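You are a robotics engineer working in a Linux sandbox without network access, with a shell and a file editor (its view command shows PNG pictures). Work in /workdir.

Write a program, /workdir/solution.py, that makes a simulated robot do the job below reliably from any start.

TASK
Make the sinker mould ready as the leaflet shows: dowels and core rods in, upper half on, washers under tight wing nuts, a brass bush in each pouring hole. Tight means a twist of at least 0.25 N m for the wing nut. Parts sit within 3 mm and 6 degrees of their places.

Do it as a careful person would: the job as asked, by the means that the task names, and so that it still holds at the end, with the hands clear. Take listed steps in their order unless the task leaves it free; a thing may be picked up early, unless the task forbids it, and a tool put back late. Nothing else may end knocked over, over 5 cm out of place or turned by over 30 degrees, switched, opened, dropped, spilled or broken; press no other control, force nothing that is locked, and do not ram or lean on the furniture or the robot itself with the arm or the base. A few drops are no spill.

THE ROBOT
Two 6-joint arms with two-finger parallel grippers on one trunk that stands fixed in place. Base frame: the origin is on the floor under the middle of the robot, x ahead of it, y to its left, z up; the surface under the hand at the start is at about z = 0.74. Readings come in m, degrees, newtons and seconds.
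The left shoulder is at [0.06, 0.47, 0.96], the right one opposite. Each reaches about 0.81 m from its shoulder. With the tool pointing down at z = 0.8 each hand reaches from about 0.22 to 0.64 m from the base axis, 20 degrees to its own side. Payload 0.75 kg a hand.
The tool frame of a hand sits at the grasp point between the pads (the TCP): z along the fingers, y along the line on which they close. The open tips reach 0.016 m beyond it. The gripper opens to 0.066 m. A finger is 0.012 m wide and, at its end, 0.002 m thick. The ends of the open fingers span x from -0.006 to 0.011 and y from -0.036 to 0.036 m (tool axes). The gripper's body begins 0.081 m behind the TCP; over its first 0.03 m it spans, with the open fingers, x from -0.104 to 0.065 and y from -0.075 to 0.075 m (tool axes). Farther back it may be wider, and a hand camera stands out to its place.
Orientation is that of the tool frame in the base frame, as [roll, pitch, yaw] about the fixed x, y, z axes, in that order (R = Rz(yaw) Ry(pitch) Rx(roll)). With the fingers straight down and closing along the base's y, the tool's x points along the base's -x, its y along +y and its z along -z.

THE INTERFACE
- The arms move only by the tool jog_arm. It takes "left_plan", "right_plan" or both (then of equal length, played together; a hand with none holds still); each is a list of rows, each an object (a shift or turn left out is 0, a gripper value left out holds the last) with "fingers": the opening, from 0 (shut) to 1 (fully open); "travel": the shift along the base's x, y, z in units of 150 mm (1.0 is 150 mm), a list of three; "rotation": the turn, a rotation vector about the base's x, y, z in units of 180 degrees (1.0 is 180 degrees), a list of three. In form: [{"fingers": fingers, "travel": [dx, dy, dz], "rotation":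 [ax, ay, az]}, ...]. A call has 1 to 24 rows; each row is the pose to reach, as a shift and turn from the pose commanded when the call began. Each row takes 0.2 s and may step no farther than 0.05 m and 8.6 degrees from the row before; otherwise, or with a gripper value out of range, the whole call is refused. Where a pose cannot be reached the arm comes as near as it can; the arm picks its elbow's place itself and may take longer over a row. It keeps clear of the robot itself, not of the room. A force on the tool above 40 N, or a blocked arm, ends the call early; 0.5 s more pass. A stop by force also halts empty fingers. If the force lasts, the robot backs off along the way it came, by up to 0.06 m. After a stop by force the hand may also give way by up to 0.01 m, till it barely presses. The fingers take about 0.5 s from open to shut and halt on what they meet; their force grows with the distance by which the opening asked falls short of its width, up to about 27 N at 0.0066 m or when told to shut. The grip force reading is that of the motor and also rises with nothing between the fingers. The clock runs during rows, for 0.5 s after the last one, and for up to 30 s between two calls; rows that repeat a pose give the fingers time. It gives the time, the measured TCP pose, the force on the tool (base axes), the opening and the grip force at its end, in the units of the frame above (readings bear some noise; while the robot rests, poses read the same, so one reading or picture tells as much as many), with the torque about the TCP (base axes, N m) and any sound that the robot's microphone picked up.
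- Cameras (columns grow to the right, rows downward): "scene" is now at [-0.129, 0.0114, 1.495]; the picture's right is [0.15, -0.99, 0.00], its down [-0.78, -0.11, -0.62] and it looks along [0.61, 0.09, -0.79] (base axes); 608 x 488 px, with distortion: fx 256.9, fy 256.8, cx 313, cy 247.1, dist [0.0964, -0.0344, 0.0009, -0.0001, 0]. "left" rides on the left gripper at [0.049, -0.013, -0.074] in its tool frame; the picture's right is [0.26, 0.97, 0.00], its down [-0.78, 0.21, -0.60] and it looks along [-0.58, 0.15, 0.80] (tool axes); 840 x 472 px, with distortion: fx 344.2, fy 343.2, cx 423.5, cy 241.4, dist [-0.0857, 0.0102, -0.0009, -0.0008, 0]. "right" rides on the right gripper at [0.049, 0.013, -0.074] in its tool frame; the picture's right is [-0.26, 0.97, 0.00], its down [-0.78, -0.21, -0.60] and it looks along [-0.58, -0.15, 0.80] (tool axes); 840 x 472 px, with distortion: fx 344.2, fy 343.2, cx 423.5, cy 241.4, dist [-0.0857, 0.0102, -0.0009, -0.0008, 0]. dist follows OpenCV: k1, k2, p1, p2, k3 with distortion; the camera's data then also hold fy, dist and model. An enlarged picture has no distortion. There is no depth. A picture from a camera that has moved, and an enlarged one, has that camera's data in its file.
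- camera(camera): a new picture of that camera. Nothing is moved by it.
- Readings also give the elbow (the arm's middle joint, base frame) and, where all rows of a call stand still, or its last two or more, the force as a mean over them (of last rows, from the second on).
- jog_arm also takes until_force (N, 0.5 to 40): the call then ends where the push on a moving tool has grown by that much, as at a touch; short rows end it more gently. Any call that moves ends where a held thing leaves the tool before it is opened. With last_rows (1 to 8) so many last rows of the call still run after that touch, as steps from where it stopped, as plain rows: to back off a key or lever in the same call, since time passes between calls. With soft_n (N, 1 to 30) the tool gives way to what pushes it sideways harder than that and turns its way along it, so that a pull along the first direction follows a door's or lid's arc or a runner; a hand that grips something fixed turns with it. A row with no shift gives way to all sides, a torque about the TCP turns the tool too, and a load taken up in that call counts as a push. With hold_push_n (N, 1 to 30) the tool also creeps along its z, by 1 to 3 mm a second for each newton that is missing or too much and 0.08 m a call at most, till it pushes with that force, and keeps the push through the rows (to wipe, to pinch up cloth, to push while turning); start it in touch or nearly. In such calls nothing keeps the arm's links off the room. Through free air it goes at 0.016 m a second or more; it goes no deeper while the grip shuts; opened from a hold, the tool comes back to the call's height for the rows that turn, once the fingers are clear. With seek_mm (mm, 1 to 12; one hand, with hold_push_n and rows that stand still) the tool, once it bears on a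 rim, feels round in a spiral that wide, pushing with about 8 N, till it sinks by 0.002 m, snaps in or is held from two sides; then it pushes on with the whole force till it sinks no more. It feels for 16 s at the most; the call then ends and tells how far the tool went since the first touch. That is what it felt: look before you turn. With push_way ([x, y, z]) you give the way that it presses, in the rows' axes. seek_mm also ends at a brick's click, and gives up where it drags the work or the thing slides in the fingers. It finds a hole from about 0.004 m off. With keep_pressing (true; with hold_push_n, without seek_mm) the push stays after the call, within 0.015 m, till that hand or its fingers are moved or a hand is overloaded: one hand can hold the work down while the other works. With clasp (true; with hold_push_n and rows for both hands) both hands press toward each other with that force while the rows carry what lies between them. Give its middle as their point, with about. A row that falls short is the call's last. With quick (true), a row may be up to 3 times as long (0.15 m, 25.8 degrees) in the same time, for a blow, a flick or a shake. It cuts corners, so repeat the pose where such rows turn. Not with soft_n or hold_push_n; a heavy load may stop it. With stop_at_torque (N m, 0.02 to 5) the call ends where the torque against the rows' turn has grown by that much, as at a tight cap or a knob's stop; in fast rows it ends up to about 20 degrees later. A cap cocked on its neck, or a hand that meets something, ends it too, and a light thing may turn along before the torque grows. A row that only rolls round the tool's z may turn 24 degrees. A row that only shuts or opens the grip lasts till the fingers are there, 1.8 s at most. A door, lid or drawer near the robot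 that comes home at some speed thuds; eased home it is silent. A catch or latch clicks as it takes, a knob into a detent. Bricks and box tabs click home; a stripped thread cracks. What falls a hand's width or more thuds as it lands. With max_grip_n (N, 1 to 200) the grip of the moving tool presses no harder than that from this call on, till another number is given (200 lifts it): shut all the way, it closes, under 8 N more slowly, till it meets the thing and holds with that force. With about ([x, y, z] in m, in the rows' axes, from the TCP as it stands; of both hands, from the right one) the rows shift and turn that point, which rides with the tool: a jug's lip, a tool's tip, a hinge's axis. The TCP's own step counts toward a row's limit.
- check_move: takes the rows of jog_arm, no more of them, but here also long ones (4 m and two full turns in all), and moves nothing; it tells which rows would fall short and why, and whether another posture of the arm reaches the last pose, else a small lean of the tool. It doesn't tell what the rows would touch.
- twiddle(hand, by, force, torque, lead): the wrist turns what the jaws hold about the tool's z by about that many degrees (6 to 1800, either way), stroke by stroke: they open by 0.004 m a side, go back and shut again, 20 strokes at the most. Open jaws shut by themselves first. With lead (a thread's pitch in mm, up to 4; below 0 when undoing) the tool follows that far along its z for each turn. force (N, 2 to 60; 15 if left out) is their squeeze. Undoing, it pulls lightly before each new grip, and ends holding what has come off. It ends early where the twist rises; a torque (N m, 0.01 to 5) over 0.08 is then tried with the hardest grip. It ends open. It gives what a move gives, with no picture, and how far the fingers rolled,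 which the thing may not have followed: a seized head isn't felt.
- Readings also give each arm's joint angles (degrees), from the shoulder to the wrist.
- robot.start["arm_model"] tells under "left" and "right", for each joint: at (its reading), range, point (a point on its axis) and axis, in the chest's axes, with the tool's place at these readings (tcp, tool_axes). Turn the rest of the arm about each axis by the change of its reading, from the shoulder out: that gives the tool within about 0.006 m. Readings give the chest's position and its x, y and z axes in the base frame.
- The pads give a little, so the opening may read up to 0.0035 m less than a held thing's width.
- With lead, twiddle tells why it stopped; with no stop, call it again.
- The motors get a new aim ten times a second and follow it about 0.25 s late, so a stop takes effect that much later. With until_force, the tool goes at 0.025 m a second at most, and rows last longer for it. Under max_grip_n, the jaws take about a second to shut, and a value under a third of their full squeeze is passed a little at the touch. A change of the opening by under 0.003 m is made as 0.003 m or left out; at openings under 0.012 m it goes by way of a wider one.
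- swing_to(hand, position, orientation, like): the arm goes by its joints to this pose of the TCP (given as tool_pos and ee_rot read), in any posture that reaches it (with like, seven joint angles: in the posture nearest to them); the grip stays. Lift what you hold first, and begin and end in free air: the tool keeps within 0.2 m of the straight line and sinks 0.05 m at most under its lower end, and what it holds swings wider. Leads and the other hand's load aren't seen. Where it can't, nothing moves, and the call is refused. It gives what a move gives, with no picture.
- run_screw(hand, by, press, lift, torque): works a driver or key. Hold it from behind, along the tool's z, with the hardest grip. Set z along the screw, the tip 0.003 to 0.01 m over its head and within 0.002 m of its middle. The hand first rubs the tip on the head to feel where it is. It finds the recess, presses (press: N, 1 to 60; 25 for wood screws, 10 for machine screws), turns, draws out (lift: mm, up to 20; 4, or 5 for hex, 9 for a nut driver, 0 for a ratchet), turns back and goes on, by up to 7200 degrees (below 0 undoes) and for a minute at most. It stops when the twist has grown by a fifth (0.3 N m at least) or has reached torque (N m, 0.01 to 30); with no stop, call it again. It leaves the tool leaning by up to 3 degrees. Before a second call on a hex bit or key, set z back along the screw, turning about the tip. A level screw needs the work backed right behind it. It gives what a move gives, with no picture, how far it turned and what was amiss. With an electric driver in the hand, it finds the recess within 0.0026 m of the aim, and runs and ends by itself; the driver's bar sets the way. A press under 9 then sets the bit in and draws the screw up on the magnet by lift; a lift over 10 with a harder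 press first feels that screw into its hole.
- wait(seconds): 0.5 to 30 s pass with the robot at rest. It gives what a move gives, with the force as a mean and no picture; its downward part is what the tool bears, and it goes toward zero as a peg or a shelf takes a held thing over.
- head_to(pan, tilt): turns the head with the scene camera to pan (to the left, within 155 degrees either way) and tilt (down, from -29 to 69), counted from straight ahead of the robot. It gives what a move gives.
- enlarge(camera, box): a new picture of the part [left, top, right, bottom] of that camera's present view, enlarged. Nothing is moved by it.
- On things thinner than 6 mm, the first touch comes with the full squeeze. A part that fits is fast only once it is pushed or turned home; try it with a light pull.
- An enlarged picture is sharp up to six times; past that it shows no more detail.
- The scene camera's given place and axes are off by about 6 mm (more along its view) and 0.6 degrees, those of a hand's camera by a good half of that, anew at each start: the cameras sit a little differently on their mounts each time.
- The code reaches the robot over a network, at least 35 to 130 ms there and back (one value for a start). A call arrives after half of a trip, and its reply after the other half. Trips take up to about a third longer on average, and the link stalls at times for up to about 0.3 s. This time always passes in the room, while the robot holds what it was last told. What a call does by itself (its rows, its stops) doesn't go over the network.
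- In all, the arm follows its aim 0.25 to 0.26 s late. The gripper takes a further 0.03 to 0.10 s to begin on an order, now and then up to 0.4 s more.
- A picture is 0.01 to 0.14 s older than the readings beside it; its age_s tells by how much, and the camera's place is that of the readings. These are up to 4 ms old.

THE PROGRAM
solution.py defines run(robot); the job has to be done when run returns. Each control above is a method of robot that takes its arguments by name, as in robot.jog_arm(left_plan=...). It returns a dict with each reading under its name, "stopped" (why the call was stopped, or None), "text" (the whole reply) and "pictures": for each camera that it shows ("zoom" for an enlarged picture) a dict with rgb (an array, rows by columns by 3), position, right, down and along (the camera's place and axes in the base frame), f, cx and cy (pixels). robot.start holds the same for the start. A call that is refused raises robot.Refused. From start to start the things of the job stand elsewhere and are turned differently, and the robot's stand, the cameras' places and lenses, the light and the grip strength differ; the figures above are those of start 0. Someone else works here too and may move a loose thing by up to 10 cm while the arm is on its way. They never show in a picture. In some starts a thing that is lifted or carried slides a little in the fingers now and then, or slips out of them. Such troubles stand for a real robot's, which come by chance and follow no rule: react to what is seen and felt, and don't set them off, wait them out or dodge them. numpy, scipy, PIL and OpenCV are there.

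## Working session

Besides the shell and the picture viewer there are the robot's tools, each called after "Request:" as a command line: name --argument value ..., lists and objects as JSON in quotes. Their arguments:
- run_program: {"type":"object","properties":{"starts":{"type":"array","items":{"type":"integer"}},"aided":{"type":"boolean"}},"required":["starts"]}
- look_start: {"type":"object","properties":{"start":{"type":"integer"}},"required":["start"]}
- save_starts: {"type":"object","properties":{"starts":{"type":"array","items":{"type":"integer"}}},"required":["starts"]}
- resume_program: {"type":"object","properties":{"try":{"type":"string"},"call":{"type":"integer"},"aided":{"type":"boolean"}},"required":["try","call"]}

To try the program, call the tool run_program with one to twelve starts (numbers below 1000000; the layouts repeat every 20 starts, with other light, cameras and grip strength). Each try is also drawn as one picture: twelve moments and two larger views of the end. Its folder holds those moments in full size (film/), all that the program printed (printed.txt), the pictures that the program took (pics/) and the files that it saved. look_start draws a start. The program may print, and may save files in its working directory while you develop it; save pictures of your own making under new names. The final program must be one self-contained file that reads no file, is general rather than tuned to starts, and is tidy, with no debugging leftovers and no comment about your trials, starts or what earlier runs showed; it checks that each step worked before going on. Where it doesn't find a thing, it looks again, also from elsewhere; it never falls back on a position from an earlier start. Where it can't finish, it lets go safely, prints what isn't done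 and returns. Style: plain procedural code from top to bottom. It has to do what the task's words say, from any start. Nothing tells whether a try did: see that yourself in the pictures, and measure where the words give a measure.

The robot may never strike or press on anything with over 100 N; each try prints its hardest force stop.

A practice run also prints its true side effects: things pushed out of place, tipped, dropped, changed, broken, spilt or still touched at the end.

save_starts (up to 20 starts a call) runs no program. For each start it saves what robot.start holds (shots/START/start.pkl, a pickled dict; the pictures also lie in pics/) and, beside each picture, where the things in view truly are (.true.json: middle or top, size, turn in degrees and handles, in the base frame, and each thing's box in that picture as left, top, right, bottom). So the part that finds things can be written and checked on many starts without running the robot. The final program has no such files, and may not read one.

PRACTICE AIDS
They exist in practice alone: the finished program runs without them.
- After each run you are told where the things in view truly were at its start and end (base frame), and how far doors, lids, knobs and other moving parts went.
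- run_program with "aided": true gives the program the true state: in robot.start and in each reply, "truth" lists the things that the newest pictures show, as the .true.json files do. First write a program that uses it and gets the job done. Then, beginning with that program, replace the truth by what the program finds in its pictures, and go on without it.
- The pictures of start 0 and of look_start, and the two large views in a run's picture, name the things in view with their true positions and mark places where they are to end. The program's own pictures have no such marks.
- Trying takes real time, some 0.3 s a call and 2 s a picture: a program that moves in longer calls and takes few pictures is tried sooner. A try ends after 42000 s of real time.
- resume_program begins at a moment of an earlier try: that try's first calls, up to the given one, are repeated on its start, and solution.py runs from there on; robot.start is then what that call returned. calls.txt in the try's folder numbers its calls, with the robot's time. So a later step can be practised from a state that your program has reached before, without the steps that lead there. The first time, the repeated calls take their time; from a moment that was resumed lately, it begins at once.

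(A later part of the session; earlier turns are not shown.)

```bash
cd /workdir; cat src/p5_find.py
```

```text
# ---------------------------------------------------------------- finding things

# Hues as the logarithms of red and blue over green, counted from the bench's own green.
COLOURS = ("bench", "wood", "dim", "grey", "dark", "orange", "brass", "gaudy", "taken")
BENCH, WOOD, DIM, GREY, DARK, ORANGE, BRASS, GAUDY, TAKEN = range(len(COLOURS))
HUES = {"bench": [(0, 0)], "wood": [(0.38, -0.18), (0.43, -0.28)], "grey": [(0.13, 0.07), (0.22, 0.11)],
        "orange": [(0.6, -0.4), (0.72, -0.65)], "brass": [(0.3, -0.7), (0.47, -0.68), (0.6, -1), (0.7, -1.5)],
        "gaudy": [(1.2, 0), (-0.4, 0.7)]}
# How well each colour of a pixel speaks for a face of the given colour. Dim is shadow, or metal that mirrors the ground.
LIKENESS = {"wood": (-1, 1, 0, -0.3, -0.2, 0, 0, 0, 0),
            "grey": (-1, -0.6, 0.25, 1, 0.3, -1, -1, 0, -0.5),
            "dark": (-1, -1, 0.35, 0.1, 1, -1, -1, -1, -0.5),
            "orange": (-1, -0.7, -0.5, -1, -0.5, 1, -0.3, 0, -0.5),
            "brass": (-1, -0.8, -0.4, -1, -0.2, -0.2, 1, -1, -0.5),
            "red": (0, 0, 0, -3, 0, 0, 0, 8, 0)}
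# The ways a thing may lie, as its turn about x in degrees.
RESTS = {"rod": (90,), "bush": (0, 180, 90, 50, 115), "dowel": (0, 90), "nut": (90, 0, 180)}
# The solids of a fitting on which a part may lie.
FLOORS = {"nut board": (0,), "rod board": (0,), "base": (0, 1, 2), "mould": (0, 1, -2)}


def colours_of(job, view):
    """The index in COLOURS of each pixel."""
    if view.colours is None:
        logs = np.log(view.smooth + 4)
        if view.camera not in job.green:
            few = logs[::8, ::8].reshape(-1, 3)
            few = few[few[:, 1] > 3.7]
            redness = few[:, 0] - few[:, 1]
            job.green[view.camera] = np.median(few[redness < np.percentile(redness, 8) + 0.06], 0)
        logs -= job.green[view.camera]
        red, blue = logs[..., 0] - logs[..., 1], logs[..., 2] - logs[..., 1]
        nearest, view.colours = np.full(red.shape, np.inf, np.float32), np.zeros(red.shape, np.uint8)
        for name, hues in HUES.items():
            for r, b in hues:
                distance = (red - r) ** 2 + (blue - b) ** 2
                view.colours[distance < nearest] = COLOURS.index(name)
                nearest = np.minimum(nearest, distance)
        stride = 4 if view.camera == "scene" else 8
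        few = cv2.medianBlur(view.smooth[::stride, ::stride, 1].astype(np.uint8), 17)
        shade = np.log((view.smooth[..., 1] + 4) / (cv2.resize(few, tuple(view.size)) + np.float32(4)))
        ground, level = view.colours <= WOOD, logs[..., 1]
        view.colours[ground & (shade < -0.28)] = DIM
        view.colours[ground & (shade < -0.7) & (level < -0.7) | (view.colours == GREY) & (level < -0.45)] = DARK
    return view.colours


def paint(canvas, pixels, value):
    cv2.fillConvexPoly(canvas, cv2.convexHull(np.round(pixels * 16).astype(np.int32)), value, shift=4)


def blank(view, canvas, form, T, value):
    """Paints over a form in a picture of the view's size."""
    for solid in form.solids:
        pixels, depth = project(view, apply(T, solid["corners"]))
        if depth.min() > 0.005:
            paint(canvas, pixels, value)


def faces_of(form):
    return list(dict.fromkeys(solid["colour"] for solid in form.solids if solid["colour"]))


def silhouette(view, form, T, stride):
    """A mask for each of the form's colours and one for a ring round it, and their corner in the thinned picture."""
    pixels = project(view, apply(T, form.corners))[0] / stride
    corner = np.floor(pixels.min(0)).astype(int) - 4
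    canvas = np.zeros(np.ceil(pixels.max(0) - corner + 5).astype(int)[::-1], np.uint8)
    faces = faces_of(form)
    for solid in form.solids:
        if solid["colour"]:
            paint(canvas, project(view, apply(T, solid["corners"]))[0] / stride - corner, faces.index(solid["colour"]) + 1)
    ring = cv2.dilate(canvas, np.ones((9, 9))) > cv2.dilate(canvas, np.ones((3, 3))) * 9
    return np.dstack([canvas == i + 1 for i in range(len(faces))] + [ring]).astype(np.float32), corner


def likeness_table(form):
    """For each colour of a pixel, what it counts in each mask of a silhouette."""
    rows = [LIKENESS[face] for face in faces_of(form)]
    return np.array(rows + [-1.0 * (np.array(rows[0]) == 1)], np.float32).T


def cut(image, corner, size, fill):
    return cv2.warpAffine(image, np.c_[np.eye(2), -corner], tuple(size), flags=cv2.INTER_NEAREST, borderValue=fill)


def colour_match(job, view, form, T, blockers):
    """How well the colours of what is in sight of a form are right, from -1 to 1."""
    if project(view, apply(T, form.corners))[1].min() < 0.02:
        return 0
    masks, corner = silhouette(view, form, T, 1)
    size = np.array(masks.shape[1::-1])
    window = Record(T=view.T, f=view.f, centre=view.centre - corner)
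    patch = cut(colours_of(job, view), corner, size, 255)
    for other, place, _ in blockers:
        if other in (FORMS["finger -"], FORMS["finger +"]):
            blank(window, patch, other, place, 255)
    seen = patch < 255
    return (masks[seen][:, :-1] * likeness_table(form)[patch[seen], :-1]).sum() / (masks[seen][:, :-1].sum() + 20)


def wrong_way_up(view, thing, T):
    """Whether a close view of a bush's end belies it: the funnel is darker than its rim, and the shoulder is not."""
    facing = unit(view.T[:3, 3] - T[:3, 3]) @ T[:3, 2]
    if thing.kind != "bush" or thing.hand or view.camera == "scene" or abs(facing) < 0.7:
        return False
    rings = np.array([oval(0, 0, 11.2 if facing > 0 else -3.4, radius) for radius in (8, 10.2)]) * MM
    inside, rim = np.median(sample(view.smooth, project(view, apply(T, rings))[0])[..., 1], 1)
    return (inside < 0.8 * rim) != (facing > 0)


def borne_out(job, view, thing, found, blockers):
    """Whether a fit is to be believed; where the edges of a small part far away leave that open, its colour decides."""
    if found.support > 0.62 or thing.kind not in PARTS or thing.kind in LARGE:
        return found.support > 0.42
    return view.camera == "scene" and found.support > 0.42 and colour_match(job, view, FORMS[thing.kind], found.T, blockers) > 0.2


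def point_at(view, pixel, height):
    """The point of a pixel's ray at the given height."""
    ray = view.T[:3, :3] @ np.r_[(pixel - view.centre) / view.f, 1]
    return view.T[:3, 3] + ray * (height - view.T[2, 3]) / min(ray[2], -0.05)


def floor_under(job, point_over):
    """The height of the bench, a board or a step of the mould under a point, which may depend on that height."""
    floor = TABLE
    for thing in known(job, *FITTINGS):
        for index in FLOORS[thing.kind]:
            corners = FORMS[thing.kind].solids[index]["corners"]
            low, high = corners.min(0), corners.max(0)
            local = (point_over(TABLE + high[2]) - thing.T[:3, 3]) @ thing.T[:3, :2]
            if (local > low[:2]).all() and (local < high[:2]).all():
                floor = max(floor, TABLE + high[2])
    return floor


def lies_on_mould(job, thing):
    return job.base.T is not None and (np.abs(apply(inverse(job.base.T), thing.T[:3, 3])[:2]) < (0.135, 0.06)).all()


def settle(job, nut):
    """A nut shows its distance badly; one that is seen about standing or lying on the ground is taken to do so."""
    up, slot = nut.T[:3, 2], np.eye(len(job.P))[nut.slot]
    stands = up[2] > 0.7
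    rest = pose(nut.T[:3, 3], turn(np.cross(up, EZ if stands else unit(up * [1, 1, 0]))) @ nut.T[:3, :3])
    rest[2, 3] = floor_under(job, lambda _: nut.T[:3, 3]) + (10 if stands else 7.8) * MM
    d, tilting = gap(rest, nut.T), unit(np.cross(up, EZ))
    if abs(d[2]) < 4 * MM and np.linalg.norm(d[3:]) < 10 * DEG:
        H = np.diag([0, 0, 1 / (0.3 * MM) ** 2, 0, 0, 0])
        H[3:, 3:] = (np.diag([1, 1, 0]) if stands else np.outer(tilting, tilting)) / DEG ** 2
        learn(job, slot, job.P[nut.slot, nut.slot], H, H @ d)


def standing(job, view, kind, pixel, R):
    """The pose with the turn R and its origin on the ray of a pixel at which a thing stands on what is under it."""
    height = -(FORMS[kind].corners @ R[2]).min()
    floor = TABLE if kind in FITTINGS else floor_under(job, lambda level: point_at(view, pixel, level + height))
    return pose(point_at(view, pixel, floor + height), R)


def rests_of(kind, most):
    """The turns in which a thing may lie, with up to so many headings for each way."""
    return [(spin(2, yaw) @ spin(0, rest * DEG))[:3, :3] for rest in RESTS.get(kind, (0,))
            for yaw in np.linspace(0, 2 * np.pi, 1 if kind in ROUND and rest % 180 == 0 else most, endpoint=False)]


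def guesses(job, view, colours, kind, pixel):
    """The poses near a pixel that explain the colours best, each unlike the others, with their scores."""
    form, table = FORMS[kind], likeness_table(FORMS[kind])
    radius = form.radius * view.f / project(view, point_at(view, pixel, TABLE + 0.02))[1]
    stride = max(1, round(radius / 28))
    at, found = np.round(pixel / stride).astype(int), []
    colours = np.ascontiguousarray(colours[::stride, ::stride])
    for R in rests_of(kind, min(72, int(1600 * form.radius))):
        masks, corner = silhouette(view, form, standing(job, view, kind, pixel, R), stride)
        size = np.array(masks.shape[1::-1])
        scores = cv2.matchTemplate(table[cut(colours, at - size + 1, 2 * size - 1, TAKEN)], masks, cv2.TM_CCORR)
        _, score, _, shift = cv2.minMaxLoc(scores * masks[::-1, ::-1].max(-1))
        T = standing(job, view, kind, pixel + (at - size + 1 + shift - corner) * stride, R)
        found.append((score, score / masks[..., :-1].sum(), T))
    kept = []
    found.sort(key=lambda guess: -guess[0])
    for score, share, T in found:
        if share > 0.15 and score > 0.6 * found[0][0]:
            if all(np.linalg.norm(gap(T, other)[3:]) > 0.6 for _, other in kept):
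                kept.append((score, T))
    return [(score / kept[0][0], T) for score, T in kept[:5 if view.camera == "scene" else 12]]


def first_doubt(view, kind, T):
    """What is open about a guess: mostly how high along its ray it lies and how it leans."""
    if kind in FITTINGS:
        return doubt(np.array([6, 6, 0.01]), np.array([0.01, 0.01, 3]))
    ray = unit(T[:3, 3] - view.T[:3, 3])
    spread = doubt(*{"upper": (4, np.array([5, 5, 3])), "rod": (2, np.array([12, 12, 5]))}.get(kind, (1.5, 8)))
    spread[:3, :3] += np.outer(ray, ray) * (6 * MM) ** 2
    if kind == "rod":
        spread = lever(apply(T, [0, 0, -29 * MM]), T[:3, 3]) @ spread @ lever(apply(T, [0, 0, -29 * MM]), T[:3, 3]).T
    return spread


def fitted_guesses(job, view, colours, thing, pixel):
    """The fits of a thing near a pixel."""
    form, blockers, fits = FORMS[thing.kind], blockers_for(job, view, thing), []
    for share, T in guesses(job, view, colours, thing.kind, pixel):
        spread = first_doubt(view, thing.kind, T)
        found = fit(view, form, T, spread, blockers)
        if found:
            found.match = colour_match(job, view, form, found.T, blockers)
            found.worth = found.support + 0.5 * share + 0.3 * found.match - 0.005 * found.d @ np.linalg.solve(spread, found.d)
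            found.ground = ground_share(view, colours, form, found.T)
            found.kind, found.guess, found.spread = thing.kind, T, spread
            fits.append(found)
    return sorted(fits, key=lambda found: -found.worth)


def take_guess(job, view, thing, found):
    """Enters a fresh find in the filter, tied to the camera that saw it."""
    thing.T = found.guess
    sway = -relative_sway(job, view, thing)
    sway[:, thing.slot] = sway[[2, 3, 4] if thing.kind in FITTINGS else [2]] = 0
    believe(job, thing, found.guess, found.spread, sway=sway)
    sight(job, view, thing, found.d, least=0.4)
    carry_along(job)


def free_colours(job, view, besides=None):
    """The colours of a view with the fingers and the known things but the boards painted over.

    Orange and brass stay on the mould, which has neither.
    """
    colours = colours_of(job, view).copy()
    small, large = np.zeros((2, *colours.shape), np.uint8)
    for thing in known(job) + (fingers_of(job, view.camera) if view.camera in HANDS else []):
        if thing is not besides and thing.kind not in BOARDS and (not thing.hand or thing.hand == view.camera):
            blank(view, large if thing.kind in LARGE else small, FORMS[thing.kind], place_of(job, thing), 1)
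    large[(colours == ORANGE) | (colours == BRASS)] = 0
    colours[cv2.dilate(small | large, np.ones((3, 3))) > 0] = TAKEN
    return colours


def blobs(job, view, colours, kind, count):
    """The pixels where the colour of a kind stands out most from bench and boards, at about its size."""
    form = FORMS[kind]
    size = min(form.solids[0]["radius"], np.sort(np.ptp(form.solids[0]["corners"], axis=0))[1] * 0.8)
    size *= 0.6 * view.f / project(view, point_at(view, view.size / 2, TABLE))[1]
    stride = max(1, int(size / 3))

    def mean(image, width):
        small = cv2.blur(image.astype(np.float32), (stride, stride))[::stride, ::stride]
        return cv2.GaussianBlur(small, (0, 0), width * size / stride)

    key = np.maximum(likeness_table(form)[:, :2 if kind == job.base.kind else 1].max(1), 0)[colours]
    level = mean(key, 1) - mean(key, 2.5)
    ground = mean(colours <= DIM, 2.5) / (mean(colours != TAKEN, 2.5) - mean(key == 1, 2.5) * (kind in ("rod", "upper")) + 0.01)
    peaks = np.argwhere((level == cv2.dilate(level, np.ones((7, 7)))) & (level > 0.06) & (ground > (0.65 if kind == "rod" else 0.45)))
    pixels = []
    for peak in peaks[np.argsort(-level[tuple(peaks.T)])]:
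        pixel = peak[::-1] * float(stride)
        x, y, _ = point_at(view, pixel, TABLE + 0.01)
        if job.front - 0.005 < x < 0.74 and abs(y) < 0.68 and all(np.linalg.norm(pixel - other) > (3.5 if kind == "rod" else 2) * size for other in pixels):
            pixels.append(pixel)
    return pixels[:count]


def ground_share(view, colours, form, T):
    """The share of bench and board in the picture just round a form."""
    masks, corner = silhouette(view, form, T, 2)
    patch = cut(colours[::2, ::2], corner, masks.shape[1::-1], TAKEN)[masks[..., -1] > 0]
    return ((patch <= DIM).sum() + 10) / ((patch != TAKEN).sum() + 10)


def convincing(found):
    return found.support > 0.45 and found.match > 0.25 and found.ground > 0.5


def discover(job, view):
    """Finds in a view the things whose place is not known, large ones first."""
    for kinds in ((job.base.kind,), BOARDS, ("upper",), ("rod", "bush"), ("washer", "nut", "dowel")):
        wanted = {kind: missing(job, kind) for kind in kinds if missing(job, kind)}
        if not wanted:
            continue
        aim_view(job, view)
        colours = free_colours(job, view)
        fits = [found for kind, things in wanted.items()
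                for pixel in blobs(job, view, colours, kind, len(things) + (2 if kind in FITTINGS else 7))
                for found in fitted_guesses(job, view, colours, things[0], pixel)[:1]]
        for found in sorted(fits, key=lambda found: -found.support - 0.3 * found.match):
            taken = [thing.T[:3, 3] for thing in known(job, *kinds) if not thing.hand]
            taken += [point for kind, point in job.mistakes if kind == found.kind]
            alone = all(np.linalg.norm(found.T[:3, 3] - point) > (0.1 if found.kind in FITTINGS else 0.015) for point in taken)
            if wanted[found.kind] and alone and convincing(found):
                take_guess(job, view, wanted[found.kind].pop(), found)


def second_opinion(job, view, thing, found):
    """How well the scene camera's last view bears out a fit from another view."""
    ray, spread = unit(found.T[:3, 3] - view.T[:3, 3]), doubt(1, 3)
    spread[:3, :3] += np.outer(ray, ray) * (3 * MM) ** 2
    aim_view(job, job.scene)
    blockers = blockers_for(job, job.scene, thing)
    other = fit(job.scene, FORMS[thing.kind], found.T, spread, blockers)
    return other.support + 0.5 * colour_match(job, job.scene, FORMS[thing.kind], other.T, blockers) if other else 0.6


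def unrest(job, heights, thing, T):
    """How many millimetres a part at T would be off resting on the ground, with a tenth for each degree of an odd lean."""
    points = apply(T, FORMS[thing.kind].point)
    sunk = floor_under(job, lambda _: points[points[:, 2].argmin()]) - points[:, 2].min()
    afloat = (points[:, 2] - heights[cells_of(points)]).min()
    lean = abs((angle_between(T[:3, 2], EZ) / DEG + 45) % 90 - 45)
    return np.clip(max(sunk, afloat) / MM - 2, 0, 6) + 0.1 * np.clip(lean - 8, 0, 15)


def unexplained(job, view, thing):
    """A mask of the pixels of a hand's view that are not on the outline of anything known but the given thing."""
    mask = np.ones(view.size[::-1], np.float32)
    for other in known(job) + fingers_of(job, view.camera):
        if other is not thing:
            _, _, pixels, normals = outline(view, FORMS[other.kind], place_of(job, other), blockers_for(job, view, other))
            for pixel, along in zip(pixels, 9 * normals[:, ::-1] * [1, -1]):
                cv2.line(mask, np.int32(pixel - along), np.int32(pixel + along), 0, 5)
    return mask


def guesses_by_edges(job, view, mask, thing):
    """The poses within some centimetres of a part's believed place that lay its outline best on the edges in a mask."""
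    edge_maps(view, 1)
    maps = edge_maps(Record(edges={0: view.edges[0] * cv2.pyrDown(mask)[..., None] ** 4}), 4)
    shifts, found = np.array(list(product(np.arange(-12, 13, 3) * MM, repeat=2))), []
    spots = thing.T[:3, 3] + np.array(list(product((-0.024, 0, 0.024), (-0.024, 0, 0.024), [0])))
    for pixel, R in product(project(view, spots)[0], rests_of(thing.kind, 24)):
        T = standing(job, view, thing.kind, pixel, R)
        trust, points, pixels, normals = outline(view, FORMS[thing.kind], T, [])
        if within(view, pixel, 40) and trust.sum() > 20:
            moves = pixel_slopes(view, points, T[:3, 3])[..., :2]
            scores = edge_score(maps, pixels + np.tensordot(shifts, moves, (1, 2)), normals, trust)
            found.append((scores.max(), standing(job, view, thing.kind, pixel + moves.mean(0) @ shifts[scores.argmax()], R)))
    return [T for _, T in sorted(found, key=lambda guess: -guess[0])[:40]]


def fits_by_edges(job, view, thing):
    """The fits of a part that explain edges which nothing else does; on the mould, its colour does not stand out."""
    form, blockers, mask, fits = FORMS[thing.kind], blockers_for(job, view, thing), unexplained(job, view, thing), []
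    for T in guesses_by_edges(job, view, mask, thing):
        spread = doubt(np.array([2, 2, 1.5]), np.array([4, 4, 8]))
        found = fit(view, form, T, spread, blockers)
        if found:
            trust, _, pixels, normals = outline(view, form, found.T, blockers)
            fresh = trust * sample(mask, pixels[None])[0]
            share = fresh @ nearest_edges(view, pixels, normals, 1.2)[1] / (0.7 * fresh.sum() + 0.3 * outline(view, form, found.T, [])[0].sum())
            found.worth, found.guess, found.spread = 0.4 + 2 * share, T, spread
            fits += [found] * int(share > (0.53 if thing.kind == "nut" else 0.62))
    return fits


def identify(job, view, thing):
    """Settles from a close view how a part lies at or near its believed place; tells whether it is there."""
    aim_view(job, view)
    colours, place = free_colours(job, view, thing), thing.T[:3, 3]
    pixels = [project(view, place)[0]] + blobs(job, view, colours, thing.kind, 2)
    fits = [found for pixel in pixels if np.linalg.norm(point_at(view, pixel, place[2]) - place) < 0.06
            for found in fitted_guesses(job, view, colours, thing, pixel) if convincing(found) and found.support > 0.55]
    if lies_on_mould(job, thing) and thing.kind not in ("rod", "bush"):
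        fits += fits_by_edges(job, view, thing)
    heights = room_of(job, thing).tips
    for found in fits:
        found.worth -= 3 * np.linalg.norm(found.T[:3, 3] - place) + 0.05 * unrest(job, heights, thing, found.T)
        found.worth -= 0.3 * wrong_way_up(view, thing, found.T)
        found.worth += 0.6 * second_opinion(job, view, thing, found) if thing.surveyed else 0
    if fits:
        take_guess(job, view, thing, max(fits, key=lambda found: found.worth))
    if fits and thing.surveyed:
        sight(job, job.scene, thing)
    return bool(fits)


def scene_picture(job, point):
    """The sharpest picture that the scene camera gives round a point."""
    middle = project(job.wide, np.array(point))[0]
    return job.robot.enlarge(camera="scene", box=[*(middle - (51, 41)), *(middle + (51, 41))])["pictures"]["zoom"]


def glance(job, point):
    """The scene camera's view of a point with the hands where they are."""
    view = make_view(scene_picture(job, point), "scene")
    for hand in HANDS:
        view.screens.append((FORMS["gripper"], tool_of(job, hand), 0))
        view.screens += [(FORMS[finger.kind], place_of(job, finger), 2 * MM) for finger in fingers_of(job, hand)]
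    return view


def scene_view(job):
    """Joins enlarged pictures of the scene camera into one sharp view of the whole bench."""
    plain = job.robot.camera(camera="scene")["pictures"]["scene"]
    wide = job.wide = Record(T=camera_pose(plain), f=plain["f"], centre=np.array([plain["cx"], plain["cy"]]))
    tiles = [scene_picture(job, (x, y, TABLE)) for x in (0.37, 0.6) for y in (0.52, 0.26, 0, -0.26, -0.52)]
    f = tiles[-1]["f"]
    frame = project(wide, np.array([(0.21, 0.7, TABLE), (0.21, -0.7, TABLE), (0.85, 0, TABLE)]))[0]
    frame = (frame - wide.centre) * f / wide.f
    centre = -frame.min(0)
    image = np.zeros((*np.ptp(frame, axis=0).astype(int)[::-1], 3), np.uint8)
    for tile in [plain] + tiles:
        k = f / tile["f"]
        warp = np.c_[k * np.eye(2), centre - k * np.array([tile["cx"], tile["cy"]])]
        cv2.warpAffine(tile["rgb"], warp, image.shape[1::-1], image, cv2.INTER_LINEAR, cv2.BORDER_TRANSPARENT)
    return make_view(dict(plain, rgb=image, f=f, cx=centre[0], cy=centre[1]), "scene")
```

```bash
cd /workdir; cat src/p6_plan.py
```

```text
# ---------------------------------------------------------------- room and grips

CELL, MAP_CORNER, MAP_SIZE = 2 * MM, np.array([0.1, -0.8]), np.array([400, 826])
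MAP_POINTS = np.stack(np.meshgrid(*[np.arange(n) * CELL for n in MAP_SIZE], indexing="ij"), -1) + MAP_CORNER
FULL_OPENING = 66 * MM
PLAYS = np.array([10, 7, 4.5]) * MM
LEEWAY = 3 * MM
TIP = np.array([3.1, 0, 16.7]) * MM
WORKING_REACH = 0.592
# The upper front edge of the robot's own plinth, as x and z.
PLINTH_CORNER = np.array([0.168, 0.822])
SET_DOWN_COST = 5


def cells_of(points):
    x, y = (np.clip(((points[..., i] - MAP_CORNER[i]) / CELL + 0.5).astype(int), 0, MAP_SIZE[i] - 1) for i in (0, 1))
    return x * MAP_SIZE[1] + y


def disc(radius):
    return cv2.getStructuringElement(cv2.MORPH_ELLIPSE, (2 * radius + 1, 2 * radius + 1))


def front_edge(job, view):
    """How far ahead the bench begins."""
    aim_view(job, view)
    rows = MAP_POINTS[55:200, 160:640:8]
    green = sample(colours_of(job, view), project(view, np.dstack([rows, 0 * rows[..., 0] + TABLE]))[0].round()) == BENCH
    return rows[np.argmax(green.mean(1) > 0.4), 0, 0]


def chart_clutter(job, view):
    """Maps the height of whatever large stands on the bench and is no part of the job, taken to be as deep as high."""
    colours = colours_of(job, view)
    foreign = ((colours == WOOD) | (colours > DIM)).astype(np.uint8)
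    for thing in known(job):
        blank(view, foreign, FORMS[thing.kind], place_of(job, thing), 0)
    foreign = cv2.morphologyEx(cv2.morphologyEx(foreign, cv2.MORPH_CLOSE, disc(1)), cv2.MORPH_OPEN, disc(12))
    points = MAP_POINTS[::2, ::2]
    covered, heights = points[..., 0] > job.front + 0.01, np.full(points.shape[:2], TABLE, np.float32)
    for level in np.arange(0, 0.7, 0.014):
        covered &= sample(foreign, project(view, np.dstack([points, 0 * heights + TABLE + level]))[0].round()) > 0
        heights += covered * 0.55 * 0.014
    heights = cv2.morphologyEx(heights, cv2.MORPH_CLOSE, np.ones((1, 21)))
    job.clutter = cv2.resize(heights, tuple(MAP_SIZE[::-1]), interpolation=cv2.INTER_NEAREST)
    job.clutter[MAP_POINTS[..., 0] < job.front] = TABLE - 2 * MM


def relief(job, things):
    """The height of the clutter and of the given things over each cell."""
    heights = job.clutter.copy()
    for thing in things:
        for solid in FORMS[thing.kind].solids:
            corners = apply(thing.T, solid["corners"])[:, :2] - MAP_CORNER
            window = tuple(slice(max(0, int(a / CELL)), int(b / CELL) + 2) for a, b in zip(corners.min(0), corners.max(0)))
            normals = solid["normals"] @ thing.T[:3, :3].T
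            room = solid["offsets"] + normals @ thing.T[:3, 3] - MAP_POINTS[window] @ normals[:, :2].T
            room += 0.6 * MM * np.linalg.norm(normals[:, :2], axis=1)
            up = normals[:, 2] > -1e-6
            top = (room[..., up] / np.maximum(normals[up, 2], 1e-6)).min(-1)
            bottom = (room[..., ~up] / normals[~up, 2]).max(-1)
            heights[window] = np.maximum(heights[window], np.where(top > bottom, top, 0))
    return heights


def room_of(job, *besides):
    """The relief of all that is not held, as it is and widened for finger tips, fingers and the gripper's body."""
    heights = relief(job, [thing for thing in known(job) if not thing.hand and thing not in besides])
    return Record(plain=heights, **{name: cv2.dilate(heights, disc(radius)).ravel()
                                    for name, radius in (("tips", 1), ("fingers", 2), ("body", 5))})


def hand_points(opening):
    """Points on the finger tips, on the rest of the fingers and on the gripper's body, in the tool's axes."""
    def slices(levels, count):
        return np.array([(x, side * (opening / MM / 2 + y), z) for z in levels for side in (-1, 1)
                         for x in np.linspace(-1.75 - 0.38 * (16.7 - z), 8.1 + 0.26 * (16.7 - z), count)
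                         for y in (0.1 * (16.7 - z), 1.7 + 0.41 * (16.7 - z))]) * MM

    body = [(x, y, z) for x, z in ((-17, -72), (19, -72), (-25, -100), (30, -100)) for y in range(-78, 79, 26)]
    body += [(x, y, z) for x, z in ((55, -71), (66, -82), (36, -85), (-104, -95), (-114, -120), (-84, -105), (-40, -87))
             for y in (-21, 0, 21)]
    body += [(x, y, -190) for x in (-40, 40) for y in (-40, 40)]
    return slices((16.7, 12, 7, 1), 3), slices((-6, -15, -25, -36, -48), 4), np.array(body) * MM


def headroom(heights, T, points):
    """How far the lowest of some points, carried by each of the poses T, stays over a relief."""
    moved = points.astype(np.float32) @ T[:, :3, :3].astype(np.float32).transpose(0, 2, 1) + T[:, None, :3, 3].astype(np.float32)
    return (moved[..., 2] - heights[cells_of(moved)]).min(1)


def tip_room(heights, T, width, play):
    """How far the finger tips stay over a relief while they shut on a part from play beyond its width."""
    return headroom(heights, T, np.vstack([hand_points(width + play)[0], hand_points(width)[0]]))


def crowding(room, T, width):
    """What it costs to grip something of this width at the poses T; infinite where the hand has no room."""
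    _, fingers, body = hand_points(width + PLAYS[0])
    space = headroom(room.body, T, body) / MM
    cost = np.where(space < 3, np.inf, np.maximum(12 - space, 0) / 4.5)
    free = np.flatnonzero(cost < np.inf)
    T = T[free]
    edge = np.vstack([hand_points(width + play)[0][:12] for play in (0, PLAYS[-1])])
    space = headroom(room.fingers, T, fingers) / MM
    cost[free] += np.where((space < -2) | (headroom(room.plain.ravel(), T, edge) < -LEEWAY), np.inf, np.maximum(3 - space, 0))
    for heights, play, weight in ((room.tips, PLAYS[-1], 4), (room.tips, PLAYS[0], 1.5), (room.body, PLAYS[0], 0.4)):
        cost[free] += weight * np.clip((MM - tip_room(heights, T, width, play)) / (6 * MM), 0, 1)
    return cost


def plinth_room(T):
    """How much room the gripper has at the poses T before the robot takes it to meet its own plinth."""
    body = T[:, :3] @ np.array([(-0.006, 0, -0.073, 1), (-0.032, 0, -0.104, 1)]).T
    return np.linalg.norm(np.maximum(body[:, ::2] - PLINTH_CORNER[:, None], 0), axis=1).min(1) - 0.095


def strain(job, hand, T):
    """What the arm's posture costs with the tool at the poses T; infinite where it is out of reach."""
    q, reach = readings_for(job, hand, T)
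    spare = np.minimum(q - JOINT_LOW, JOINT_HIGH - q)
    cost = (np.maximum(reach - 0.54, 0) / 0.035) ** 2 + (np.maximum(reach - 0.574, 0) / 0.01) ** 2
    cost += (np.arccos(np.clip(-T[:, 2, 2], -1, 1)) / (32 * DEG)) ** 2 + (T[:, 2, 1] / 0.2) ** 2
    cost += (np.maximum(35 * DEG - spare[:, 4], 0) / (20 * DEG)) ** 2 + 0.1 * np.abs(q[:, 5])
    return np.where((plinth_room(T) > 0) & (reach < WORKING_REACH) & (spare > 6 * DEG).all(1), cost, np.inf)


def pose_over(job, point, distance, opening, anew=False):
    """The hand and pose, pointing at a point from a distance, that are easiest to get to or that see it anew."""
    poses = np.array([pose(point) @ spin(2, yaw * DEG) @ spin(1, lean * DEG) @ DOWN @ pose(-distance * EZ)
                      for yaw in range(0, 360, 15) for lean in range(-30, 41, 10)])
    ways = np.array([np.abs(readings_for(job, hand, poses)[0] - job.arms[hand].q).max(1) for hand in HANDS])
    cost = np.array([strain(job, hand, poses) for hand in HANDS]) + 3 * crowding(room_of(job), poses, opening)
    cost += 2 * np.abs(ways - job.dice.uniform(1.2, 2.6)) if anew else 0.5 * ways
    side, best = np.unravel_index(cost.argmin(), cost.shape)
    return HANDS[side] if cost.min() < np.inf else None, poses[best]


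def make_grip(T, width, bite, seats=False, roll=24):
    """A pinch of the origin of T, with the tips bite millimetres past it and the jaws up to roll degrees off level."""
    return Record(T=T @ DOWN @ pose(bite * MM * EZ - TIP), width=width * MM, seats=seats, roll=roll * DEG)


def grips_across(height, heading, width, bite, widest=180, seats=True):
    """Grips at a height on a part's axis that lean from it by up to widest degrees."""
    return [make_grip(pose(height * MM * EZ) @ spin(2, heading * DEG) @ spin(1, lean * DEG), width, bite, seats)
            for lean in range(-widest, widest + (widest < 180), 5)]


def grips_along(height, width, bite, headings=(0,), roll=24):
    """Grips of a part by its ends."""
    return [make_grip(pose(height * MM * EZ) @ spin(2, heading * DEG) @ spin(0, side * DEG), width, bite, roll=roll)
            for heading in headings for side in (-90, 90)]


HUB_GRIP = make_grip(pose(np.array([-1.6, 0, -5.3]) * MM), 15.3, 1.5, seats=True)
GRIPS = {"dowel": (grips_across(9, 0, 9.7, 1.5) + grips_along(0, 30, 2.5)
                   + grips_across(-1, 0, 9.7, 1.5, seats=False)[::3] + grips_across(-9, 0, 9.7, 1.5, seats=False)[::3]),
         "rod": grips_across(-27, 0, 12.2, 2.5) + grips_across(-4, 0, 3.6, 2, seats=False)[::2],
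         "bush": grips_across(4, 0, 21.6, 2.5) + grips_along(0, 22.2, 3),
         "washer": grips_across(0, 0, 21.8, 0.7, 35),
         "upper": grips_across(2.5, 0, 52, 1.5, 30) + grips_across(2.5, 180, 52, 1.5, 30),
         "nut": ([HUB_GRIP] + grips_across(-5.3, 0, 15.3, 1.5, 35, seats=False)
                 + grips_along(-5.3, 9.4, 0.5, range(-30, 31, 15), roll=65))}
# The turns about its axis that leave a part as it was.
ALIKE = {kind: spin(2, np.arange(0, 360, step) * DEG)
         for kind, step in dict(dowel=10, bush=10, washer=10, rod=90, nut=180, upper=360).items()}
# A rod that lies rolled a little may be pinched askew, and either end of a dowel may become its top.
ASKEW = dict(ALIKE, rod=(ALIKE["rod"][:, None] @ spin(2, np.array([0, -10, 10, -20, 20]) * DEG)).reshape(-1, 4, 4),
             dowel=np.vstack([ALIKE["dowel"], ALIKE["dowel"] @ spin(0, np.pi)]))


def grip_costs(job, room, places, turns, grips):
    """For each place of a part, each hand and each grip: the cost at the best of some turns, and that turn."""
    parts = np.reshape(places, (-1, 1, 4, 4)) @ turns
    costs = np.full((len(places), 2, len(grips), len(turns)), np.inf)
    for g, grip in enumerate(grips):
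        upward = parts[:, :, 2, :3] @ grip.T[:3, :3]
        place, turned = np.nonzero((upward[..., 2] < -np.cos(max(grip.roll, 58 * DEG)))
                                   & (np.abs(upward[..., 1]) < np.sin(grip.roll)))
        T = parts[place, turned] @ grip.T
        cost = np.array([strain(job, hand, T) for hand in HANDS])
        some = np.flatnonzero(cost.min(0) < np.inf)
        if len(some):
            cost[:, some] += crowding(room, T[some], grip.width)
        costs[place, :, g, turned] = cost.T
    return costs.min(-1), costs.argmin(-1)


def parking_places(job, room, kind, barred, tilts):
    """Poses with one of some tilts in which a part can be set down on flat free ground, clear of the barred cells."""
    form, places, dice = FORMS[kind], [], job.dice
    high = cv2.dilate(room.plain + barred, disc(5)).ravel()
    low = cv2.erode(room.plain, disc(2)).ravel()
    levels = TABLE + MM * np.array([0, PLATE_TOP, BOARD_TOP] + [UPPER_TOP] * (kind == "washer"))
    spots = MAP_POINTS[::5, ::5].reshape(-1, 2)
    far = np.array([np.linalg.norm(spots - SHOULDER[hand][:2], axis=1) for hand in HANDS])
    spots = spots[np.argsort(far.max(0) + dice.uniform(0, 0.25, len(spots)) + (far.min(0) > 0.6) + (spots[:, 0] < job.front + 0.04))]
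    for tilt in tilts:
        yaws = [0] if kind in ROUND and tilt[2, 2] == 1 else np.arange(0, 360, 30)
        for yaw in yaws:
            T = spin(2, yaw * DEG) @ tilt
            steps = [np.linspace(a, b, int((b - a) / (6 * MM)) + 2) for a, b in zip(form.corners.min(0), form.corners.max(0))]
            foot = np.unique(apply(T, np.stack(np.meshgrid(*steps), -1).reshape(-1, 3))[:, :2].round(4), axis=0)
            cells = cells_of(spots[:1500, None] + foot)
            floor = low[cells].min(1)
            flat = np.flatnonzero((high[cells].max(1) < floor + MM) & (np.abs(floor[:, None] - levels).min(1) < MM))
            flat = np.r_[flat[:12], dice.permutation(flat[12:])[:12]] if len(yaws) > 1 else flat[:400:3]
            places += [pose([*spots[i], floor[i] - apply(T, form.corners)[:, 2].min()]) @ T for i in flat]
    return places


def tipping_places(job):
    """Poses on the mould from which a nut falls upright, and those it falls into.

    A nut on its side can only be held by its end faces, and the hand has to roll far to raise it: that takes a high place.
    """
    upright = [job.base.T @ pose(np.array([x, BLOCK_Y, UPPER_TOP + 10]) * MM) @ spin(2, yaw * DEG)
               for x in (-51, -17, 17, 51) for yaw in range(0, 360, 15)]
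    edge = pose(np.array([0, -7.75, -10]) * MM)
    ways = (edge @ spin(0, 30 * DEG) @ inverse(edge), np.eye(4))
    return ([T @ way @ spin(2, turned * DEG) for T in upright for turned in range(-30, 31, 15)] for way in ways)


def plan_route(job, kind, seats, barred=0, tilts=None):
    """The places on the way of a part, what is left to do from each, and what each grip costs from then on.

    Without seats, the way ends at any parking place.
    """
    room = room_of(job, *[thing for thing in loose(job, kind) if seats and lies_on_mould(job, thing) and kind != "nut"])
    tilts = tilts or [spin(0, rest * DEG) for rest in dict(rod=(90,), upper=(0,), washer=(0,)).get(kind, (0, 90))]
    places = seats + parking_places(job, room, kind, barred, tilts)
    put = grip_costs(job, room, places, ALIKE[kind], GRIPS[kind])[0]
    put[:len(seats), :, [not grip.seats for grip in GRIPS[kind]]] = np.inf
    rests, take = places, put
    if kind == "nut" and seats:
        tipped, fallen = tipping_places(job)
        put = np.vstack([put, grip_costs(job, room, tipped, ALIKE[kind], GRIPS[kind])[0]])
        take = np.vstack([take, grip_costs(job, room, fallen, ALIKE[kind], GRIPS[kind])[0]])
        places, rests = places + tipped, rests + fallen
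    left = np.where(np.arange(len(places)) < (len(seats) or len(places)), 0, np.inf)
    for _ in range(5):
        onward = (put + left[:, None, None]).min(0, initial=np.inf)
        left = np.minimum(left, (take + onward).min((1, 2)) + SET_DOWN_COST)
    return Record(places=places, rests=rests, seats=len(seats), left=left, onward=onward)


def best_move(job, thing, route):
    """The hand and grip with which a part is best picked up for a route; the more often it was tried, the more by chance."""
    costs, turns = grip_costs(job, room_of(job, thing), [thing.T], ASKEW[thing.kind], GRIPS[thing.kind])
    total = costs[0] + route.onward + max(thing.tries - 2, 0) * job.dice.uniform(0, 1, route.onward.shape)
    at = np.unravel_index(total.argmin(), total.shape)
    return Record(thing=thing, cost=total[at], effort=costs[0][at], hand=HANDS[at[0]], grip=GRIPS[thing.kind][at[1]],
                  turn=ASKEW[thing.kind][turns[0][at]])


def best_slide(job, thing):
    """The shift along the ground that takes a part to where it has the best grip."""
    room, points = room_of(job, thing), apply(thing.T, FORMS[thing.kind].point)
    shifts = np.array([spin(2, angle)[:3, 0] * length for angle in np.arange(16) * np.pi / 8 for length in (0.02, 0.035, 0.05)])
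    way = points + np.linspace(0.2, 1, 5)[:, None, None, None] * shifts[:, None]
    blocked = (room.plain.ravel()[cells_of(way)] > way[..., 2] + 2 * MM).mean((0, 2))
    costs = grip_costs(job, room, [pose(shift) @ thing.T for shift in shifts], ASKEW[thing.kind], GRIPS[thing.kind])[0]
    costs = np.minimum(costs.min((1, 2)), 20) + 300 * blocked + 40 * np.linalg.norm(shifts, axis=1)
    costs += 100 * (way[-1, ..., 0].min(-1) < job.front + 0.02) + job.dice.uniform(0, thing.tries, len(costs))
    return shifts[costs.argmin()]


def best_place(job, hand, route):
    """Where on its route a part is best put, as it now sits in the hand: the place's index and the part's turn."""
    thing, grip, side = job.arms[hand].held, job.arms[hand].grip, HANDS.index(hand)
    held = Record(T=inverse(thing.T), width=grip.width, roll=grip.roll)
    room = room_of(job)
    for drop in (0, 3 * MM, 6 * MM):
        costs, turns = grip_costs(job, room, [raised(T, drop) for T in route.places], ALIKE[thing.kind], [held])
        total = costs[:, side, 0] + route.left
        total[:route.seats] += -SET_DOWN_COST / 2 if grip.seats else np.inf
        if total.min(initial=np.inf) < np.inf:
            return total.argmin(), ALIKE[thing.kind][turns[total.argmin(), side, 0]]
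    raise Trouble(f"no way to put the {thing.kind} down")


# ---------------------------------------------------------------- bringing the mould within reach

DRAG_X = 103 * MM
TRAIL = 0.27
EASY_REACH = 0.555


def on_base(states, x, y):
    """Where a point of the base (metres) lies for states given as x, y and yaw."""
    c, s = np.cos(states[..., 2]), np.sin(states[..., 2])
    return np.stack([states[..., 0] + c * x - s * y, states[..., 1] + s * x + c * y], -1)


def shortfall(hand, states, seat, axis=None):
    """How far an upright hand falls short of a seat; if it may lean along one axis of the base only, counted along that."""
    to = on_base(states, *seat[:2, 3]) - SHOULDER[hand][:2]
    if axis is None:
        return np.maximum(np.linalg.norm(to, axis=-1) - EASY_REACH, 0)
    to = np.abs(on_base(states * [0, 0, -1], to[..., 0], to[..., 1]))
    room = EASY_REACH ** 2 - to[..., 1 - axis] ** 2
    return np.maximum(to[..., axis] - np.sign(room) * np.sqrt(np.abs(room)), 0)


def awkwardness(job, states):
    """How hard the mould is to work on: above all, a hand has to stand upright over each stud."""
    cost = sum((np.minimum(*(shortfall(hand, states, seat) for hand in HANDS)) / 0.01) ** 2 for seat in SEATS["nut"])
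    cost += (np.maximum(job.front - plate_outline(states)[..., 0].min(-1), 0) / 0.015) ** 2
    for kind, axis, most in (("dowel", None, 4), ("rod", 1, 4), ("upper", 0, 12), ("bush", None, 4)):
        hand = HANDS[int(sum(thing.T[1, 3] for thing in loose(job, kind)) < 0)]
        cost += sum(np.minimum((shortfall(hand, states, seat, axis) / 0.1) ** 2, 1) * most for seat in SEATS[kind]) / 2
    return cost


def drag_grips(end):
    """Tool poses in the base's axes with the fingers on the sides of its block, at one of its ends."""
    return np.array([pose([end * DRAG_X, BLOCK_Y * MM, (17 + abs(roll) / 6) * MM]) @ spin(0, roll * DEG)
                     @ spin(1, lean * DEG) @ spin(2, flip) @ DOWN @ pose(-TIP)
                     for roll in (0, -11, 11) for lean in range(-40, 41, 10) for flip in (0, np.pi)])


def plate_outline(states):
    x, y = np.linspace(-0.13, 0.13, 14), np.linspace(-0.055, 0.055, 7)
    return on_base(states[..., None, :], np.r_[x, x, 0 * y - 0.13, 0 * y + 0.13], np.r_[0 * x - 0.055, 0 * x + 0.055, y, y])


def free_distance(heights):
    return cv2.distanceTransform((heights < TABLE + MM).astype(np.uint8), cv2.DIST_L2, 3).ravel() * CELL


def pulled(state, end, shifts):
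    """The states that the base passes through when one end is led along each of some shifts, in centimetre steps."""
    held, yaw, trace = on_base(state, end * DRAG_X, BLOCK_Y * MM), np.full(len(shifts), state[2]), []
    for step in range(1, 17):
        yaw = yaw + end * (np.cos(yaw) * shifts[:, 1] - np.sin(yaw) * shifts[:, 0]) / TRAIL
        trace.append(np.c_[on_base(np.c_[held + step * shifts, yaw], -end * DRAG_X, -BLOCK_Y * MM), yaw])
    return np.array(trace)


def plan_drags(job):
    """The strokes that bring the base, drawn like a trailer by one end or the other, to a better place."""
    fixed = free_distance(relief(job, known(job, *BOARDS)))
    movable, room = free_distance(relief(job, loose(job))), room_of(job)
    start = np.r_[job.base.T[:2, 3], yaw_of(job.base.T)]
    least = min(7 * MM, fixed[cells_of(plate_outline(start))].min())
    shifts = 0.01 * np.c_[np.cos(np.arange(24) * np.pi / 12), np.sin(np.arange(24) * np.pi / 12)]
    grips = {end: drag_grips(end) for end in (-1, 1)}
    beam, best = [(0, start, [])], (awkwardness(job, start), [])
    for depth in range(6):
        ahead = []
        for (spent, state, strokes), end, hand in product(beam, grips, HANDS):
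            tools = pose([*state[:2], TABLE]) @ spin(2, state[2]) @ grips[end]
            effort = strain(job, hand, tools) + 60 * np.abs(tools[:, 2, 1])
            effort += 0 if depth else crowding(room, tools, FULL_OPENING - PLAYS[-1])
            if effort.min() == np.inf:
                continue
            grip, trace = grips[end][effort.argmin()], pulled(state, end, shifts)
            rim, wrist = plate_outline(trace), on_base(trace, *apply(grip, -WRIST_TO_TCP * EZ)[:2])
            barred = (fixed[cells_of(rim)].min(-1) < least) | (rim[..., 0].min(-1) < job.front - 0.045)
            barred |= np.linalg.norm(wrist - SHOULDER[hand][:2], axis=-1) > WORKING_REACH
            cost = np.cumsum(np.where(barred, np.inf, 0.02) + 0.4 * (movable[cells_of(rim)].min(-1) < least), 0)
            cost += spent + 0.8 + 0.15 * effort.min()
            ahead += [(cost[step, i], trace[step, i], strokes, hand, end, grip, trace[:step + 1, i])
                      for step, i in np.argwhere(cost < np.inf) if step]
        if not ahead:
            break
        states = np.array([way[1] for way in ahead])
        worth = np.array([way[0] for way in ahead]) + awkwardness(job, states)
        order = np.argsort(worth)
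        order = order[np.sort(np.unique(np.round(states[order] / [0.02, 0.02, 0.12]), axis=0, return_index=True)[1])]
        beam = [(spent, state, strokes + [Record(hand=hand, end=end, grip=grip, states=trace)])
                for spent, state, strokes, hand, end, grip, trace in (ahead[i] for i in order[:60])]
        best = min(best, (worth[order[0]], beam[0][2]), key=lambda way: way[0])
    return best[1]


def swept_cells(strokes):
    """A map of where the base passes."""
    cells = np.zeros(MAP_SIZE, np.uint8)
    for stroke in strokes:
        for rim in plate_outline(stroke.states):
            paint(cells, (rim - MAP_CORNER)[:, ::-1] / CELL, 1)
    return cells
```

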